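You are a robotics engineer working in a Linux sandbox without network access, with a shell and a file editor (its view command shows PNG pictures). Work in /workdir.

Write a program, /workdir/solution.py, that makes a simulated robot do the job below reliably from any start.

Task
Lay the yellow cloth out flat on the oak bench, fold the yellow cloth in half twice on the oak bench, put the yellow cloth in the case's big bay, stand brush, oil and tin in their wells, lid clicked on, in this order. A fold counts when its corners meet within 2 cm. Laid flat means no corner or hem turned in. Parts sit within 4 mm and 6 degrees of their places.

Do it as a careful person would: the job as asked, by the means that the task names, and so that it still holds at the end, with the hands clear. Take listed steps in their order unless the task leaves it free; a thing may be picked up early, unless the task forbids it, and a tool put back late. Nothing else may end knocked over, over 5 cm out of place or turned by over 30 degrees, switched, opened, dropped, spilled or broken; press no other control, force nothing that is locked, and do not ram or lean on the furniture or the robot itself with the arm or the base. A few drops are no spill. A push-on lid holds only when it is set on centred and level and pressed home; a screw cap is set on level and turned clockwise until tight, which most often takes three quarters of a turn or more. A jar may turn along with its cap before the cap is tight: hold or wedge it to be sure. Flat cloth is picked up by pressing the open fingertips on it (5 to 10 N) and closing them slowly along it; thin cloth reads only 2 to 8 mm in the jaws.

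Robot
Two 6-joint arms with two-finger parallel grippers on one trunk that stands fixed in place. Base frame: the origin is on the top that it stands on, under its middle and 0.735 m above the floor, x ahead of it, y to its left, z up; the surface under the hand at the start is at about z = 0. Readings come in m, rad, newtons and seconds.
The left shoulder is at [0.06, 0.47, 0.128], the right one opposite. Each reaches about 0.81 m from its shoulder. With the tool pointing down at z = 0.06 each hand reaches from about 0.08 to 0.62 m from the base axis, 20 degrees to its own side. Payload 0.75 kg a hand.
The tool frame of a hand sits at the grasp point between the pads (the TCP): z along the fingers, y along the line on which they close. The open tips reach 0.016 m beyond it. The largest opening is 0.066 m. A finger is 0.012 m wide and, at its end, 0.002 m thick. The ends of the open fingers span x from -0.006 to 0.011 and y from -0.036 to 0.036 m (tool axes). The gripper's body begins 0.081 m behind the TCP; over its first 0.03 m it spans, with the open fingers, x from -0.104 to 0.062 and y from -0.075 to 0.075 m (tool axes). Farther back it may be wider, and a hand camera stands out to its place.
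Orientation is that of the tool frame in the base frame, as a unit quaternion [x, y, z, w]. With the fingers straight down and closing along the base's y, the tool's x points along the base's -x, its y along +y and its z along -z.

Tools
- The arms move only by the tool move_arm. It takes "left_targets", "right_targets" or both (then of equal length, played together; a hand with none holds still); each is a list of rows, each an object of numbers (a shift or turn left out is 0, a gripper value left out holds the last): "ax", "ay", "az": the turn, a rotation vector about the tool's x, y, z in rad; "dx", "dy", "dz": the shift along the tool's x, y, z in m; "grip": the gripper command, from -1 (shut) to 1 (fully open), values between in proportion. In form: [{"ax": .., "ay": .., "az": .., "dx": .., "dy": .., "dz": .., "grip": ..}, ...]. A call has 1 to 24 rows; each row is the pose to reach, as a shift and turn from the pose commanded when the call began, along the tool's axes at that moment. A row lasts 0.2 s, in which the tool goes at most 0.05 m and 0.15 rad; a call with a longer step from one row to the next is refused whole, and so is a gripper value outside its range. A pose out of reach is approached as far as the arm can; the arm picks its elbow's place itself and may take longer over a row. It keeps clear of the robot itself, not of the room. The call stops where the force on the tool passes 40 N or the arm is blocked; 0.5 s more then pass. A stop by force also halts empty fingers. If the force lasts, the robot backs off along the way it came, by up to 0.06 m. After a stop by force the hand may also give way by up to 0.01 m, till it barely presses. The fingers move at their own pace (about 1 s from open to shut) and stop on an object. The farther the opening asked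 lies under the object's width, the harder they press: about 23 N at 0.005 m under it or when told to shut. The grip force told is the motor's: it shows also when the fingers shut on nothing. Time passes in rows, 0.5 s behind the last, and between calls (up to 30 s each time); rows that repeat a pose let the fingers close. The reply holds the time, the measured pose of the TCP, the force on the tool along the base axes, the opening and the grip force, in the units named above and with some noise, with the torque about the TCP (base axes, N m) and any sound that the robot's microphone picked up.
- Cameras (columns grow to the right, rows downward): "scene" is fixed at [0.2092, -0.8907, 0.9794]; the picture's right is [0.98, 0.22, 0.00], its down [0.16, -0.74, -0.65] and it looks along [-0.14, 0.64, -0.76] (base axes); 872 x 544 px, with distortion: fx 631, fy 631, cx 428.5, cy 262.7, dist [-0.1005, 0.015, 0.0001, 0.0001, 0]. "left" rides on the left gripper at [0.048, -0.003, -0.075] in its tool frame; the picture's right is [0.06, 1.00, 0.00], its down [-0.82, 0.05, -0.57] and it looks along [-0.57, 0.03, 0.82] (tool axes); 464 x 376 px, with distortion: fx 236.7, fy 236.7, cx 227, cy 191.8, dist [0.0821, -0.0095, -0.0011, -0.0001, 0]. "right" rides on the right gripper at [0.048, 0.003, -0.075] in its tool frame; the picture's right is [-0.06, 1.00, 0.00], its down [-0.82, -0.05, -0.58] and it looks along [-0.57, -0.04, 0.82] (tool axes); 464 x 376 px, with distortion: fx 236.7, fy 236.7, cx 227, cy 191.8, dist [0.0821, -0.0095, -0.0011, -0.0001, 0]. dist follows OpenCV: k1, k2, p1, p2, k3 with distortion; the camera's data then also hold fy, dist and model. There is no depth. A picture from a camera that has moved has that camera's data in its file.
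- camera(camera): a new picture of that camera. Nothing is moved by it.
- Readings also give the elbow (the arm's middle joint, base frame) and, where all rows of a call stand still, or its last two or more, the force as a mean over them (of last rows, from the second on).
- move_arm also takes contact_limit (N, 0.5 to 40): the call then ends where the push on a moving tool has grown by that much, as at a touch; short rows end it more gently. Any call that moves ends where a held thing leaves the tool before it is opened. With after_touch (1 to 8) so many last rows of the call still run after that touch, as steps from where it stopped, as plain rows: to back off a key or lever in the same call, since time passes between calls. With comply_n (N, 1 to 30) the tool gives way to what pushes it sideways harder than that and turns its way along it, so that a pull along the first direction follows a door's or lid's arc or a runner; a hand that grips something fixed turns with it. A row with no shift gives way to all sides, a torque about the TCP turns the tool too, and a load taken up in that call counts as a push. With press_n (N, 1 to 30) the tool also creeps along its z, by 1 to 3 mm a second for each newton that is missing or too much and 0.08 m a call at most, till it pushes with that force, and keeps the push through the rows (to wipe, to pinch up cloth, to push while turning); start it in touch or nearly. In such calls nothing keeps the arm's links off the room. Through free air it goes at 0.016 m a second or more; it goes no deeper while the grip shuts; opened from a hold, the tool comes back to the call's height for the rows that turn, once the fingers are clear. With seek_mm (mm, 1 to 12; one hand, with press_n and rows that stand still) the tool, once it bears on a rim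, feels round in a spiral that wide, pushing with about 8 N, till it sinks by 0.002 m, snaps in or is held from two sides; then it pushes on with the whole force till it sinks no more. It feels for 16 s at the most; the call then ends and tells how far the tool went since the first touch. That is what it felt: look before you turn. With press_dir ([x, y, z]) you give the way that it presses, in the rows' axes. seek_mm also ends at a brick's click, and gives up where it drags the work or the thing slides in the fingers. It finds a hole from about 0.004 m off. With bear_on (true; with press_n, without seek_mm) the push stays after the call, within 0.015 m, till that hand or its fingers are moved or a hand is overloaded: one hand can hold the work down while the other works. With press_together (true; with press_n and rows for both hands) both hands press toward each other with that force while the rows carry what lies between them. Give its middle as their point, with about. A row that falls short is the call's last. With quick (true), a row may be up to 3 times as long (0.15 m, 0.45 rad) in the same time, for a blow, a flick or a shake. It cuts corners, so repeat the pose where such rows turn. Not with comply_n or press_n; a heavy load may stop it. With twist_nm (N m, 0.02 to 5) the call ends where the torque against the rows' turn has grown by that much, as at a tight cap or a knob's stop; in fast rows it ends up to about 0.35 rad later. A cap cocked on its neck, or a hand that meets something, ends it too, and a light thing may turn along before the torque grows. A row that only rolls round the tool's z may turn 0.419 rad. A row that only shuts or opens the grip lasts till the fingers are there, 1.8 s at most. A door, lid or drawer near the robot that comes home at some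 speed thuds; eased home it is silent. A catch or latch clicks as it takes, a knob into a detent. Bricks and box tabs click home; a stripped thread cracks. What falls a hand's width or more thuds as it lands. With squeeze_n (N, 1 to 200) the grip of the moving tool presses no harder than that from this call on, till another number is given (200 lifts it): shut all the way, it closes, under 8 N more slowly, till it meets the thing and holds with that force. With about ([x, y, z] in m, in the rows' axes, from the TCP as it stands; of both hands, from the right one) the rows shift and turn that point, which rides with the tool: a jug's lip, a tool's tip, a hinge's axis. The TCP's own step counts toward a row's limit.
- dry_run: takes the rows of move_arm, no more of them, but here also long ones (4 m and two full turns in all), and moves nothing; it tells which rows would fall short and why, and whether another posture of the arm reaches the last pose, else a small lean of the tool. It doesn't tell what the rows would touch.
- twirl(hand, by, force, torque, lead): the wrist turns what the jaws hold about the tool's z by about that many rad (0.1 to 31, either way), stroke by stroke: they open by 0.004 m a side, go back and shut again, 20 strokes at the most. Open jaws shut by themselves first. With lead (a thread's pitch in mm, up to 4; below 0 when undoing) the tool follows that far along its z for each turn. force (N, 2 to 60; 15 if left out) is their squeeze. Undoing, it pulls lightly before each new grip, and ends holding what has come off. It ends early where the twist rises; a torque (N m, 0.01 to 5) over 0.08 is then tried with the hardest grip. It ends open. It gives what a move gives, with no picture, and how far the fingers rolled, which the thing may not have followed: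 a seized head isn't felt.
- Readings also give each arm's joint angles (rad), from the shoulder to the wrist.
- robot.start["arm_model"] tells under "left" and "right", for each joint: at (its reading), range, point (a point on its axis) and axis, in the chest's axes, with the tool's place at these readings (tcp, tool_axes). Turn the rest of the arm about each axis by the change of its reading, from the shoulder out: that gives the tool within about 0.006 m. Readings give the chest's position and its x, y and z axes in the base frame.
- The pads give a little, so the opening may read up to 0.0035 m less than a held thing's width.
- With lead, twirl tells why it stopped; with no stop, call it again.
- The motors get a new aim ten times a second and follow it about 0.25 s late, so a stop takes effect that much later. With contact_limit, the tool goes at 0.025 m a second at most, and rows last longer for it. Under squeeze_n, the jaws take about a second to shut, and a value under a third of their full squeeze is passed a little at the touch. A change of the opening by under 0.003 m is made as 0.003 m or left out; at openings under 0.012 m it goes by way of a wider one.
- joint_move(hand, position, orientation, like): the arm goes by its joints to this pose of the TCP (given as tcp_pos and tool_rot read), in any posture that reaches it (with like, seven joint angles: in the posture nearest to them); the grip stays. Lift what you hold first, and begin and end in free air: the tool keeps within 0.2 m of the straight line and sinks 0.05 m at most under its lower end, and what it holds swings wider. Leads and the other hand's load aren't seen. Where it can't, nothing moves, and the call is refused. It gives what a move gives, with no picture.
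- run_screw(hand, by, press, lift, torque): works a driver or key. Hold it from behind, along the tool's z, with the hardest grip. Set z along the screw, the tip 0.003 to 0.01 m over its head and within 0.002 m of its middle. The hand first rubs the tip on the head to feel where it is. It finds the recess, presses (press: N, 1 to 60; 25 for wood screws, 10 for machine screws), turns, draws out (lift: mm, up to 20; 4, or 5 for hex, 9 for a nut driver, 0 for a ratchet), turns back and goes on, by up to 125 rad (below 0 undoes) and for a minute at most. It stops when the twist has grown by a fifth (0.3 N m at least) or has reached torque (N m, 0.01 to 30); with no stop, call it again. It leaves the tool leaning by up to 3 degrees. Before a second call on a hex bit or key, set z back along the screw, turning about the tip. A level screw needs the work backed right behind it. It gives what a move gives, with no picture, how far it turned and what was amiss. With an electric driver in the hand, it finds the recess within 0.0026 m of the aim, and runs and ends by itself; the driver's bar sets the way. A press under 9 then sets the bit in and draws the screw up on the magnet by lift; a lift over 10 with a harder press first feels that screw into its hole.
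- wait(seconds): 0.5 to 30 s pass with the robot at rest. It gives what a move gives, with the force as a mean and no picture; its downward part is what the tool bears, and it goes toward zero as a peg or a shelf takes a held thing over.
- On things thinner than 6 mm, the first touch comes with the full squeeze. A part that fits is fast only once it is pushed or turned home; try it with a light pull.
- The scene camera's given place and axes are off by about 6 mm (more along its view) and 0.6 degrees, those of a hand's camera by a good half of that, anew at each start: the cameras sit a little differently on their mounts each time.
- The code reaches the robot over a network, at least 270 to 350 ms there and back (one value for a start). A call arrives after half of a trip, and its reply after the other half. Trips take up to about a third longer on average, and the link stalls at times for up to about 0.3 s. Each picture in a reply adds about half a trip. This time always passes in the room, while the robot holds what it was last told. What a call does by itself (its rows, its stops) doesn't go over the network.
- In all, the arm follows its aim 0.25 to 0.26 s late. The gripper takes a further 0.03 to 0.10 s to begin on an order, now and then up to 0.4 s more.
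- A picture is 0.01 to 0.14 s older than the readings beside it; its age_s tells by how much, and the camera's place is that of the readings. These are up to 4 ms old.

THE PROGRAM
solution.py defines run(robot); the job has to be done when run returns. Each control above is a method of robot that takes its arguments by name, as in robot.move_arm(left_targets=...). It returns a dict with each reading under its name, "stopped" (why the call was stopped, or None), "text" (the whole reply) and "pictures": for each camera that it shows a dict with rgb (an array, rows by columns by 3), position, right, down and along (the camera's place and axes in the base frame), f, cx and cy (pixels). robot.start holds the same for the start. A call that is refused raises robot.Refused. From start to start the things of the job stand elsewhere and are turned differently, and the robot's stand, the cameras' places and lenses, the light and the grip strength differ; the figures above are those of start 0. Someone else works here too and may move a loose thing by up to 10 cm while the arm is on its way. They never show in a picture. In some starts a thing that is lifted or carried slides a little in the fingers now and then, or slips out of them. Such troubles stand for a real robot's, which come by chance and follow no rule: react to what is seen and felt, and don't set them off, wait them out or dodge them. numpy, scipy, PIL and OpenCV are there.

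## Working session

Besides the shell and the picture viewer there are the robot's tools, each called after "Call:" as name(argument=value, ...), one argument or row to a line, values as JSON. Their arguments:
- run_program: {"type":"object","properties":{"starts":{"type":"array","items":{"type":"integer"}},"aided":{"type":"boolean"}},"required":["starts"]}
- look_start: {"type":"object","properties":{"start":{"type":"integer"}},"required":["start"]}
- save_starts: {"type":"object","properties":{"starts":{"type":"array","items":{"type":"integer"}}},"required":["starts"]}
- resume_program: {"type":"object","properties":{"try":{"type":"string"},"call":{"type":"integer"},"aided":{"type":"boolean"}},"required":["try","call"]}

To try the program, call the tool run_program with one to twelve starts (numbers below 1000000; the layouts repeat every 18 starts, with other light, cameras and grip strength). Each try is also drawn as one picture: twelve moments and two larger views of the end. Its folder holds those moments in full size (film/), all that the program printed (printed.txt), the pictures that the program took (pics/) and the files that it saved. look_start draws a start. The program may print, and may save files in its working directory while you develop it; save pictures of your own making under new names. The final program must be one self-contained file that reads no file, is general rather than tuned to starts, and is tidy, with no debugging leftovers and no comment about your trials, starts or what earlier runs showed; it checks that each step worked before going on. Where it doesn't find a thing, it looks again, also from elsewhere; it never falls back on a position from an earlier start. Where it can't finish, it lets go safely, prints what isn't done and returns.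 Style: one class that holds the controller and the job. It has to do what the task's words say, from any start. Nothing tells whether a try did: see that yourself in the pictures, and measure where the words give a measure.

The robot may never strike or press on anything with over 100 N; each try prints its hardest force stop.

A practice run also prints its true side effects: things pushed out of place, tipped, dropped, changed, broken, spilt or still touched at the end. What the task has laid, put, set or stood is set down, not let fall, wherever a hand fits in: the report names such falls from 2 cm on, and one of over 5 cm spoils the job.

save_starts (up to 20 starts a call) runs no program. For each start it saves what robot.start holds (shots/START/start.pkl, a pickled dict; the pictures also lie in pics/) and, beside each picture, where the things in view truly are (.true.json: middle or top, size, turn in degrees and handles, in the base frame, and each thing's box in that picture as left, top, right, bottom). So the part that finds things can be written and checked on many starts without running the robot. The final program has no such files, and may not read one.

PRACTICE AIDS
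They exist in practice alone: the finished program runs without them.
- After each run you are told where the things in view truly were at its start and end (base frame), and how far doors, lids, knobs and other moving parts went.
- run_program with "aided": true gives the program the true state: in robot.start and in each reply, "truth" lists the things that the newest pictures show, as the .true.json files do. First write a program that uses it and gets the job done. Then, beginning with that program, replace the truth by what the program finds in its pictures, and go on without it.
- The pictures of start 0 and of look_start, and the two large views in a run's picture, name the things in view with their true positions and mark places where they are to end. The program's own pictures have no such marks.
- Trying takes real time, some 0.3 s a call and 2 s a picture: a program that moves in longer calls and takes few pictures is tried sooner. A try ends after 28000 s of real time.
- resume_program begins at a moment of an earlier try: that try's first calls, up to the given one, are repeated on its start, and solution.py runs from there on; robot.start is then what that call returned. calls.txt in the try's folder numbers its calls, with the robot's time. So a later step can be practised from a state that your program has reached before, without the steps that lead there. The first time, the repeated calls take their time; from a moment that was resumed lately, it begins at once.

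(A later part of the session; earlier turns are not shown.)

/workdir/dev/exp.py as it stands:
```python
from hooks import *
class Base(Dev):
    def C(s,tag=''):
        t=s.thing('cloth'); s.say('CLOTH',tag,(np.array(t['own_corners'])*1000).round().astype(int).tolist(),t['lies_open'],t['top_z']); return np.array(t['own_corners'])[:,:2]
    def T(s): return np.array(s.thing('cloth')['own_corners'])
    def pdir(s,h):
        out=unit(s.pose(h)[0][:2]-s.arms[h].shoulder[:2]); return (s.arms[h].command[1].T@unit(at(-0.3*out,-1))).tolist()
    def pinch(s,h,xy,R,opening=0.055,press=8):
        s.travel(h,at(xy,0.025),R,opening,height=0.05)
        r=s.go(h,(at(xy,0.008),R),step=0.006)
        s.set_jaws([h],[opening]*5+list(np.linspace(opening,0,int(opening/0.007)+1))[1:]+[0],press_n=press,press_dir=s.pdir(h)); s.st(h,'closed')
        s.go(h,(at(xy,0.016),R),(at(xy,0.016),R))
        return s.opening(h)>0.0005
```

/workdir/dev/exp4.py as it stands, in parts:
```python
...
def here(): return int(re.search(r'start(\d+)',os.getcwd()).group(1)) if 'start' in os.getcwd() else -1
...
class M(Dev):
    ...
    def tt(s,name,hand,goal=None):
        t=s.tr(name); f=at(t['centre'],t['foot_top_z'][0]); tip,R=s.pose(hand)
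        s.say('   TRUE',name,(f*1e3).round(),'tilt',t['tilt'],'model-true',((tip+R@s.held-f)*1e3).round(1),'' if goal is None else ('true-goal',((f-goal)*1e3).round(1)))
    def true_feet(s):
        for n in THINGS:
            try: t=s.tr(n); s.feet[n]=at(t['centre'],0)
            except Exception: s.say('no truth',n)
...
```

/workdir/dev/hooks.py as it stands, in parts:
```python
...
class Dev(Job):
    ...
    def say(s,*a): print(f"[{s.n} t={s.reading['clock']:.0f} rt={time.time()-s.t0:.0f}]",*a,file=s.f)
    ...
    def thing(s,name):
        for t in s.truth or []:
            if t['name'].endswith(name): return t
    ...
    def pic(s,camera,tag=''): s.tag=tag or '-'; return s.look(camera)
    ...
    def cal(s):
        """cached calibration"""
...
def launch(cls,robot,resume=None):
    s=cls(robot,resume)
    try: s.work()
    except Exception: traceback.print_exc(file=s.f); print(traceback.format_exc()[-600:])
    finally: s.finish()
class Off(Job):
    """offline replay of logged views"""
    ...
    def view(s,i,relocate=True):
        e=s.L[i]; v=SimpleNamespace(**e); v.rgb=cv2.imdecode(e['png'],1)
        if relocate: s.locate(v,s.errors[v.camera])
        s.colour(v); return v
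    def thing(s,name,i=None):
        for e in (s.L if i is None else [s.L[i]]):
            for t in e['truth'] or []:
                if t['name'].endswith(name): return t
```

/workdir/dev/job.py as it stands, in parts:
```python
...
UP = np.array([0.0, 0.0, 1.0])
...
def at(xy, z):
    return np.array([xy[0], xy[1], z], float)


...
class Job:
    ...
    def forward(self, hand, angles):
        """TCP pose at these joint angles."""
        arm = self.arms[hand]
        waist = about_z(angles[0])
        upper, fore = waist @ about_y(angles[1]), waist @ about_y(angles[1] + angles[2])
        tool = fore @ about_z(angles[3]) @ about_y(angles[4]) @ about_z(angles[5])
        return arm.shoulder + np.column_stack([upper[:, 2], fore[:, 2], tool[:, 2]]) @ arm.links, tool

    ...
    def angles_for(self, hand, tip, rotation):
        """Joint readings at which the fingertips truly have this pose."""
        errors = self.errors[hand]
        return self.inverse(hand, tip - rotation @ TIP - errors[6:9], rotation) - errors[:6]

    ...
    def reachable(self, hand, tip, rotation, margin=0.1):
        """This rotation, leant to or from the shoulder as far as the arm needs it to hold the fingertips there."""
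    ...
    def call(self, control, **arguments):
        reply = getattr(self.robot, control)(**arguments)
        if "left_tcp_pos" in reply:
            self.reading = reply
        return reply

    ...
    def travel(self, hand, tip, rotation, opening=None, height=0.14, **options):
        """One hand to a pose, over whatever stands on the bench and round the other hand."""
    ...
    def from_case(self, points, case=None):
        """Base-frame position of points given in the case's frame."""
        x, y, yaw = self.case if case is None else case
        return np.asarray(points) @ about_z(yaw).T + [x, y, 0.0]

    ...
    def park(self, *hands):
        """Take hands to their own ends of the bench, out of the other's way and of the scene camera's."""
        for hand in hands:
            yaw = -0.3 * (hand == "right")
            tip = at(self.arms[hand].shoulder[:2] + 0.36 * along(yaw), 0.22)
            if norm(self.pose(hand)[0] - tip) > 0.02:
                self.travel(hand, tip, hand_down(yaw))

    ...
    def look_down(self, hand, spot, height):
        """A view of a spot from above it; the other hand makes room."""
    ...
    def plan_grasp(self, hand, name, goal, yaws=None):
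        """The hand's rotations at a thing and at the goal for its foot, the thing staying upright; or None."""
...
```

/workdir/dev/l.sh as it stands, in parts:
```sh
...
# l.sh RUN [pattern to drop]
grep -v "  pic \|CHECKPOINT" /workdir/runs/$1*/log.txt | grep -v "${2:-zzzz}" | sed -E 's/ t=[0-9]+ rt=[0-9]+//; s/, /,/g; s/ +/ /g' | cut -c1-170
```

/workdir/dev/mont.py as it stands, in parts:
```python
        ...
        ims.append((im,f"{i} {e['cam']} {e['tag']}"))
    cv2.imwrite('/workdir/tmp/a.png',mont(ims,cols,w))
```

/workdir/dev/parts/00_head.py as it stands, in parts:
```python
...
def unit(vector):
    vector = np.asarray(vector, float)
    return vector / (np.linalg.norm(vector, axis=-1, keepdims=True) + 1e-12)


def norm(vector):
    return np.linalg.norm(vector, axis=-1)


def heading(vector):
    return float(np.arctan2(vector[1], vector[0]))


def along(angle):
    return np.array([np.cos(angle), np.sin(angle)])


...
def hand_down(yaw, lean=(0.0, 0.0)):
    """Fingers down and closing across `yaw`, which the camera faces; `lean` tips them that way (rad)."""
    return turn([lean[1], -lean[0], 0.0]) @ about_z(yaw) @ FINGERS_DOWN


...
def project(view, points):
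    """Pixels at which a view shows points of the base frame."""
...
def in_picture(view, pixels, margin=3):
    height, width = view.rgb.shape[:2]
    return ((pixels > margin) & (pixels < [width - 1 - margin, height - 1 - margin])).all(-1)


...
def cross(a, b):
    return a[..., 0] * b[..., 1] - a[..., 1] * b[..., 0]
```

```bash
cd /workdir/dev; cat > prof.py <<'E'
from hooks import *
from mont import mont
FULL={'brush':'brush','oil':'bottle','tin':'wax tin','lid':'lid'}
rows=[]
for name in ('brush','oil','tin','lid'):
    c=[]
    for run in ['032_start0','032_start1','032_start5','032_start6']:
        o=Off(run)
        for i,e in enumerate(o.L):
            t=o.thing(FULL[name],i)
            if not t or e['camera']=='scene' or t['tilt']>3 or t['foot_top_z'][0]>.002: continue
            v=SimpleNamespace(**e); v.rgb=np.zeros((376,464)); p=np.array(t['centre']); px=project(v,p); d=norm(p-v.pos)
            if in_picture(v,px,35) and px[1]<165 and (p-v.pos)@v.rot[:,2]>0.05 and (v.pos-p)[2]/d<.85: c.append((d,i,p,o))
    c.sort(key=lambda e:e[0])
    for d,i,p,o in c[:2]:
        v=o.view(i); w=unit(at((v.pos-p)[:2],0)); a=np.cross(UP,w)
        s,z=np.meshgrid(np.arange(-.05,.05,.00025),np.arange(.095,-.03,-.00025))
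        P=at(p,0)+s[...,None]*a+z[...,None]*UP; px=project(v,P).astype(np.float32)
        im=cv2.remap(v.rgb,px[...,0],px[...,1],cv2.INTER_CUBIC)[...,::-1].copy()
        for k in range(0,9): cv2.line(im,(0,380-40*k),(25,380-40*k),(255,255,255),1)
        for k in range(-4,5): cv2.line(im,(200+40*k,480),(200+40*k,499),(255,255,255),1)
        rows.append((im,f'{d:.2f} el {np.degrees(np.arcsin((v.pos-p)[2]/d)):.0f}'))
cv2.imwrite('/workdir/tmp/a.png',np.vstack([np.hstack([cv2.putText(im,t,(40,20),0,.6,(0,255,255),1) for im,t in rows[k:k+4]]) for k in (0,4) if len(rows[k:k+4])==4]))
print(len(rows))
E
python3 prof.py
```

```text
4
```

View /workdir/tmp/a.png

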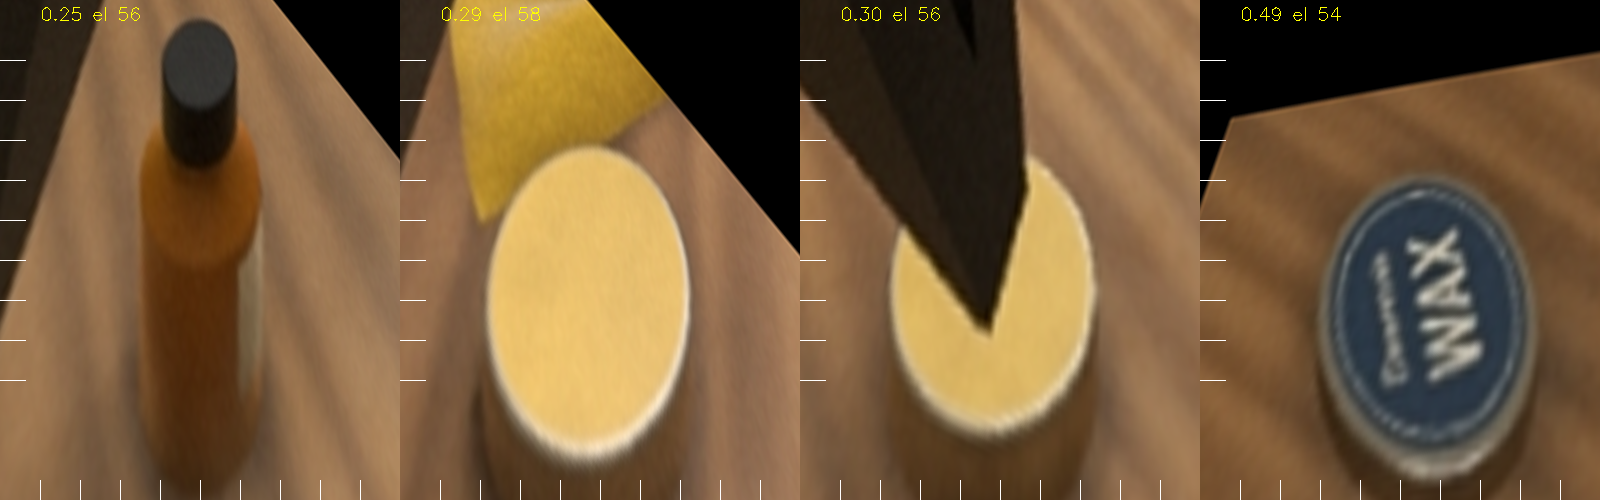

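```bash
cd /workdir; for k in 0 1 5; do echo == $k; sed -E 's/ t=[0-9]+ rt=[0-9]+//; s/, /,/g; s/ +/ /g' runs/032_start$k/log.txt | grep -v " pic \|CHECK\|! \['stops so far: [0-9],the hardest at [0-9]* N'\]" | tail -14 | grep "TRUE.*goal\|rim\| in \|seek\|pressed\|!" | sed -E 's/TRUE ([a-z]+) \[[^]]*\]/\1/; s/right \[[^]]*\]//; s/array//' | cut -c1-190 ; done; python3 - <<'E'
import json,glob,pickle
for k in range(18):
    T={}
    for f in glob.glob(f'/workdir/shots/{k}/pics/*.true.json'):
        d=json.load(open(f))
        for t in (d if isinstance(d,list) else d['things']): T[t['name']]=t
    s=pickle.load(open(f'/workdir/shots/{k}/start.pkl','rb'))
    print(k,[(n[-5:],[round(v*100) for v in T[n]['centre'][:2]]) for n in ('round polish brush','small oil bottle','small wax tin','small wax tin lid','yellow cloth') if n in T],[round(v,2) for v in s['pictures']['scene']['position']])
E
```

```text
== 0
[215] lid tilt 2 model-true [ 3.5 -5.5 -0.8] ('true-goal',([-3.5, 5.8,39. ]))
[219] rim  off [ 1. -0.6 -0.1] F [-1.9,-6.7,1.3] open 0.056 18.0
[219] lid tilt 2 model-true [ 3.5 -4.6 0. ] ('true-goal',([-2.5, 3.8,12. ]))
[220] in  off [3.2 1.9 3.1] F [0.9,-5.5,17.9] open 0.056 18.1
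[220] lid tilt 11 model-true [ 3.7 -4.1 4.2] ('true-goal',([-0.5, 5.8, 2. ]))
[221] ! ['the right tool went since the first touch: [-0.0006,-0.004,-0.0122]','heard: snap','stops so far: 2,the hardest at 44 N','stopped in row 3 (right hand): it sank and bears again,or 
[221] seek  off [ 3. -0.8 -9.8] F [0.2,0.1,-0.5] open 0.0538 16.8
[221] lid tilt 19 model-true [ 2.5 -5.6 -2.8] ('true-goal',([ 0.5, 4.8,-4. ]))
[222] ! ['stops so far: 3,the hardest at 48 N','stopped in row 5 (right hand): the force on the tool passed its limit at 48 N (the readings are from after the stop); the commanded pose is no
[222] pressed  off [ 4.3 0.2 -11.3] F [-0.9,-1.8,6.1] open 0.0536 16.5
[222] lid tilt 17 model-true [ 3. -4.4 -4.4] ('true-goal',([ 1.5, 4.8,-4. ]))
[224] lid tilt 0 model-true [ 6.4 -5.6 18. ] ('true-goal',([-0.5, 3.8,-1. ]))
== 1
[204] lid tilt 13 model-true [-3.7 4.2 -4.9] ('true-goal',([-24.1, 4.3, 27. ]))
[208] rim  off [-29.7 11.6 -8. ] F [-1.8,4.8,7.1] open 0.0553 17.8
[208] lid tilt 14 model-true [-3. 4. -4.9] ('true-goal',([-27.1, 8.3, 9. ]))
[209] in  off [-38.1 22.5 -0.1] F [-10.3,13.6,19.7] open 0.0556 17.6
[209] lid tilt 12 model-true [-3.4 5.2 -6.9] ('true-goal',([-35.1, 18.3, 10. ]))
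[210] pressed  off [-37.7 22.3 -0.2] F [-10.0,9.5,27.4] open 0.0556 18.1
[210] lid tilt 11 model-true [-3. 5.1 -7. ] ('true-goal',([-35.1, 18.3, 10. ]))
[212] lid tilt 0 model-true [-12.5 5.4 0.1] ('true-goal',([-46.1, 31.3, 11. ]))
== 5
[211] ! ['stops so far: 2,the hardest at 40 N','stopped in row 1 (right hand): the force on the tool passed its limit at 40 N (the readings are from after the stop); the commanded pose is no
[218] lid tilt 1 model-true [ 6. -3.5 -0.2] ('true-goal',([-6.2, 2.7,38. ]))
[222] rim  off [4.1 3.8 1.1] F [14.2,-2.9,26.4] open 0.055 19.7
[222] lid tilt 34 model-true [ 6.3 -2.5 12.8] ('true-goal',([-2.2, 6.7, 0. ]))
[223] in  off [-6.9 0.5 -4.6] F [3.3,-4.7,9.3] open 0.0549 19.4
[223] lid tilt 37 model-true [ 3.2 -4.7 5.2] ('true-goal',([-10.2, 5.7, -7. ]))
[224] ! ['stops so far: 3,the hardest at 45 N','stopped in row 4 (right hand): the force on the tool passed its limit at 45 N (the readings are from after the stop); the commanded pose is no
[224] pressed  off [-8.5 1.2 -7.3] F [-0.6,-2.5,6.3] open 0.0524 19.4
[224] lid tilt 41 model-true [ 2.6 -4.1 1.5] ('true-goal',([-11.2, 5.7, -6. ]))
[226] lid tilt 41 model-true [-6. -9.2 34.3] ('true-goal',([-11.2, 7.7, -7. ]))
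0 [('brush', [13, 34]), ('ottle', [35, 38]), ('x tin', [32, 24]), ('n lid', [10, 18]), ('cloth', [26, 8])] [np.float64(0.21), np.float64(-0.89), np.float64(0.98)]
1 [('brush', [24, 23]), ('ottle', [15, 14]), ('x tin', [1, 22]), ('n lid', [23, 43]), ('cloth', [25, 3])] [np.float64(-0.55), np.float64(0.43), np.float64(1.11)]
2 [('brush', [38, 24]), ('ottle', [1, 29]), ('x tin', [17, 31]), ('n lid', [31, 43]), ('cloth', [19, 7])] [np.float64(-0.85), np.float64(0.38), np.float64(0.81)]
3 [('brush', [26, 25]), ('ottle', [24, 36]), ('x tin', [1, 24]), ('n lid', [23, 44]), ('cloth', [19, 5])] [np.float64(0.13), np.float64(-0.9), np.float64(0.97)]
4 [('brush', [12, 24]), ('ottle', [40, 33]), ('x tin', [18, 33]), ('n lid', [2, 26]), ('cloth', [21, 7])] [np.float64(-0.57), np.float64(0.42), np.float64(1.09)]
5 [('brush', [12, 16]), ('ottle', [9, 25]), ('x tin', [4, 14]), ('n lid', [35, 40]), ('cloth', [27, 5])] [np.float64(0.35), np.float64(-0.85), np.float64(1.0)]
6 [('brush', [25, 45]), ('ottle', [37, 39]), ('x tin', [9, 8]), ('n lid', [17, 21]), ('cloth', [31, 3])] [np.float64(0.04), np.float64(-0.72), np.float64(1.14)]
7 [('brush', [6, 33]), ('ottle', [24, 41]), ('x tin', [24, 31]), ('n lid', [36, 24]), ('cloth', [21, 2])] [np.float64(-0.57), np.float64(0.42), np.float64(1.1)]
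8 [('brush', [38, 42]), ('ottle', [12, 19]), ('x tin', [22, 21]), ('n lid', [30, 37]), ('cloth', [22, 5])] [np.float64(-0.17), np.float64(-0.95), np.float64(0.84)]
9 [('brush', [12, 26]), ('ottle', [16, 37]), ('x tin', [38, 23]), ('n lid', [21, 19]), ('cloth', [22, 3])] [np.float64(0.05), np.float64(-1.42), np.float64(1.5)]
10 [('brush', [38, 35]), ('ottle', [46, 22]), ('x tin', [19, 48]), ('n lid', [13, 20]), ('cloth', [24, 4])] [np.float64(0.04), np.float64(-1.11), np.float64(1.26)]
11 [('brush', [13, 10]), ('ottle', [0, 18]), ('x tin', [25, 26]), ('n lid', [45, 13]), ('cloth', [26, 1])] [np.float64(-0.48), np.float64(0.5), np.float64(1.08)]
12 [('brush', [36, 21]), ('ottle', [21, 33]), ('x tin', [1, 25]), ('n lid', [22, 41]), ('cloth', [29, 5])] [np.float64(-0.6), np.float64(0.52), np.float64(1.02)]
13 [('brush', [41, 26]), ('ottle', [24, 32]), ('x tin', [0, 26]), ('n lid', [28, 46]), ('cloth', [24, 3])] [np.float64(0.44), np.float64(-0.71), np.float64(1.11)]
14 [('brush', [45, 31]), ('ottle', [23, 30]), ('x tin', [15, 33]), ('n lid', [22, 42]), ('cloth', [25, 1])] [np.float64(0.38), np.float64(-0.9), np.float64(0.94)]
15 [('brush', [31, 38]), ('ottle', [14, 31]), ('x tin', [2, 21]), ('n lid', [41, 24]), ('cloth', [22, 6])] [np.float64(0.51), np.float64(-0.68), np.float64(1.1)]
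16 [('brush', [24, 21]), ('ottle', [21, 30]), ('x tin', [41, 40]), ('n lid', [38, 29]), ('cloth', [21, 3])] [np.float64(0.18), np.float64(-0.9), np.float64(0.96)]
17 [('brush', [41, 20]), ('ottle', [34, 34]), ('x tin', [19, 40]), ('n lid', [9, 21]), ('cloth', [21, 3])] [np.float64(-0.06), np.float64(-1.42), np.float64(1.49)]
```

```bash
cd /workdir/dev; cat > moved.py <<'E'
from hooks import *
import glob
for d in sorted(glob.glob('/workdir/runs/0[34]*_start*/log.pkl')):
    run=d.split('/')[-2]
    if not run.startswith(('040','032')): continue
    L=pickle.load(open(d,'rb'))['views']; P={}
    for i,e in enumerate(L):
        for t in e['truth'] or []:
            if 'centre' in t and 'cloth' not in t['name'] and 'carton' not in t['name']:
                c=np.array(t['centre']); n=t['name']
                if n in P and norm(c-P[n])>0.012 and run.startswith('040'): print(run,i,e['n'],e['tag'],n,P[n],c)
                P[n]=c
E
python3 moved.py; grep -l "moved\|someone" ../runs/*/printed.txt ../runs/*/calls.txt 2>/dev/null | head; head -5 ../runs/040_start13/calls.txt
```

```text
040_start4 4 38 survey_cloth round polish brush [0.12  0.235 0.032] [0.105 0.234 0.032]
../runs/005_start0/printed.txt
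../runs/005_start1/printed.txt
../runs/005_start2/printed.txt
1 1.0 s joint_move
2 2.1 s joint_move
3 4.4 s move_arm
4 6.0 s move_arm
5 6.4 s camera
```

```bash
cd /workdir/dev; cat > ../solution.py <<'E'
import sys; sys.path.insert(0,'/workdir/dev')
from exp4 import *
class Exp(N):
    def dry(s,hand,tip,R):
        a=s.angles_for(hand,tip,R); p,Q=s.forward(hand,a)
        r=s.call('dry_run',**{hand+'_targets':[s.row(hand,p+0.08*UP,Q,None),s.row(hand,p,Q,None)]}); return r['text']
    def work(s):
        s.true_feet(); s.cal()
        for spot in ((0.33,0.43),(0.37,0.19),(0.12,0.2)):
            s.look_down('left',np.array(spot),.27)
        s.true_feet(); s.say(s.feet)
        for name,th in THINGS.items():
            s.true_feet()
            if name not in s.feet: continue
            plan=s.plan_grasp('left',name,at((.27,0.02),0))
            if not plan: s.say('NOPLAN',name); continue
            R=plan.first; yaw=heading(-R[:,0]) if 0 else heading(R[:,0]); s.say(name,s.feet[name],'axis',R[:,2],'camdir',round(yaw,2))
            for ahead,up in ((0.05,0.12),(0.0,th.height+0.025)):
                tip=s.feet[name]+at(ahead*along(yaw),up); s.travel('left',tip,s.reachable('left',tip,R),OPEN,height=.11); s.pic('left',name+str(ahead))
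        if here()==0:
            s.park('left'); tip=s.from_case([-.1115,-.068,0.2]); s.travel('right',tip,hand_down(1.0))
            s.say=lambda *a,f=s.say:(None if a[0]=='   !' else f(*a))
            out=[]
            for z in (.045,.025):
              for tilt in (0,-.15,.15):
                for yaw in np.arange(-1.4,3.5,.4):
                    tip=s.from_case([-.1115,-.068,z]); R=hand_down(yaw,tilt*along(yaw)); t=s.dry('right',tip,R); out.append((tip,R,t))
            pickle.dump(out,open('dry.pkl','wb'))
def run(robot): launch(Exp,robot)
E
cat t10.py; grep -n "dry_run\|def " fake.py
```

```text
import sys; sys.path.insert(0,'/workdir/dev'); sys.path.insert(0,'/workdir')
from fake import *
import solution
os.chdir('/workdir/tmp')
solution.Exp.calibrate_on=lambda s,h,L:[s.aim(h,*x) for x in L]
solution.Exp.cal=solution.Exp.calibrate
solution.Exp.ck=lambda s,t="":0
solution.Exp.sight_tip=lambda s,h,b:b.point
solution.run(Fake(int(sys.argv[1]) if len(sys.argv)>1 else 7))
print(open('log.txt').read()[-150:])
6:    def __init__(s,k):
12:    def move_arm(s,**k):
23:    def joint_move(s,**k): return dict(s.r)
24:    def wait(s,**k): return dict(s.r)
25:    def camera(s,camera): return dict(pictures={camera:s.start['pictures'][camera]},text='',stopped=None)
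```

```bash
cd /workdir/dev; echo "    def dry_run(s,**k): return dict(text='',stopped=None)" >> fake.py; tail -4 fake.py; for k in 0 2 11; do python3 t10.py $k >/dev/null; grep -v "pic\|! \['" ../tmp/log.txt | cut -c1-150 | grep -v "case\|left \[\|right \[\|scene"; done
```

```text
    def joint_move(s,**k): return dict(s.r)
    def wait(s,**k): return dict(s.r)
    def camera(s,camera): return dict(pictures={camera:s.start['pictures'][camera]},text='',stopped=None)
    def dry_run(s,**k): return dict(text='',stopped=None)
[24 t=53 rt=1] {'brush': array([0.129, 0.34 , 0.   ]), 'oil': array([0.348, 0.383, 0.   ]), 'tin': array([0.319, 0.235, 0.   ]), 'lid': array([0.096, 
[24 t=53 rt=1] brush [0.129 0.34  0.   ] axis [-0.1384  0.2611 -0.9553] camdir 2.06
[28 t=56 rt=1] oil [0.348 0.383 0.   ] axis [ 0.  0. -1.] camdir 2.85
[32 t=60 rt=2] tin [0.319 0.235 0.   ] axis [ 0.  0. -1.] camdir 2.4
[36 t=64 rt=2] lid [0.096 0.184 0.   ] axis [ 0.  0. -1.] camdir 1.7
[40 t=68 rt=2] END
[24 t=52 rt=1] {'brush': array([0.383, 0.238, 0.   ]), 'oil': array([0.013, 0.286, 0.   ]), 'tin': array([0.169, 0.306, 0.   ]), 'lid': array([0.306, 
[24 t=52 rt=1] brush [0.383 0.238 0.   ] axis [ 0.  0. -1.] camdir 2.52
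[28 t=56 rt=1] oil [0.013 0.286 0.   ] axis [ 0.147   0.0267 -0.9888] camdir -2.96
[32 t=61 rt=1] tin [0.169 0.306 0.   ] axis [ 0.  0. -1.] camdir 2.16
[36 t=66 rt=1] lid [0.306 0.433 0.   ] axis [ 0.  0. -1.] camdir 2.99
[40 t=71 rt=1] END
[24 t=54 rt=1] {'brush': array([0.134, 0.104, 0.   ]), 'oil': array([0.001, 0.182, 0.   ]), 'tin': array([0.248, 0.258, 0.   ]), 'lid': array([0.45 , 
[24 t=54 rt=1] brush [0.134 0.104 0.   ] axis [ 0.  0. -1.] camdir 1.77
[28 t=57 rt=1] oil [0.001 0.182 0.   ] axis [ 0.  0. -1.] camdir 1.37
[32 t=60 rt=1] tin [0.248 0.258 0.   ] axis [ 0.  0. -1.] camdir 2.3
[36 t=65 rt=1] lid [0.45  0.129 0.   ] axis [ 0.  0. -1.] camdir 2.42
[40 t=69 rt=1] END
```

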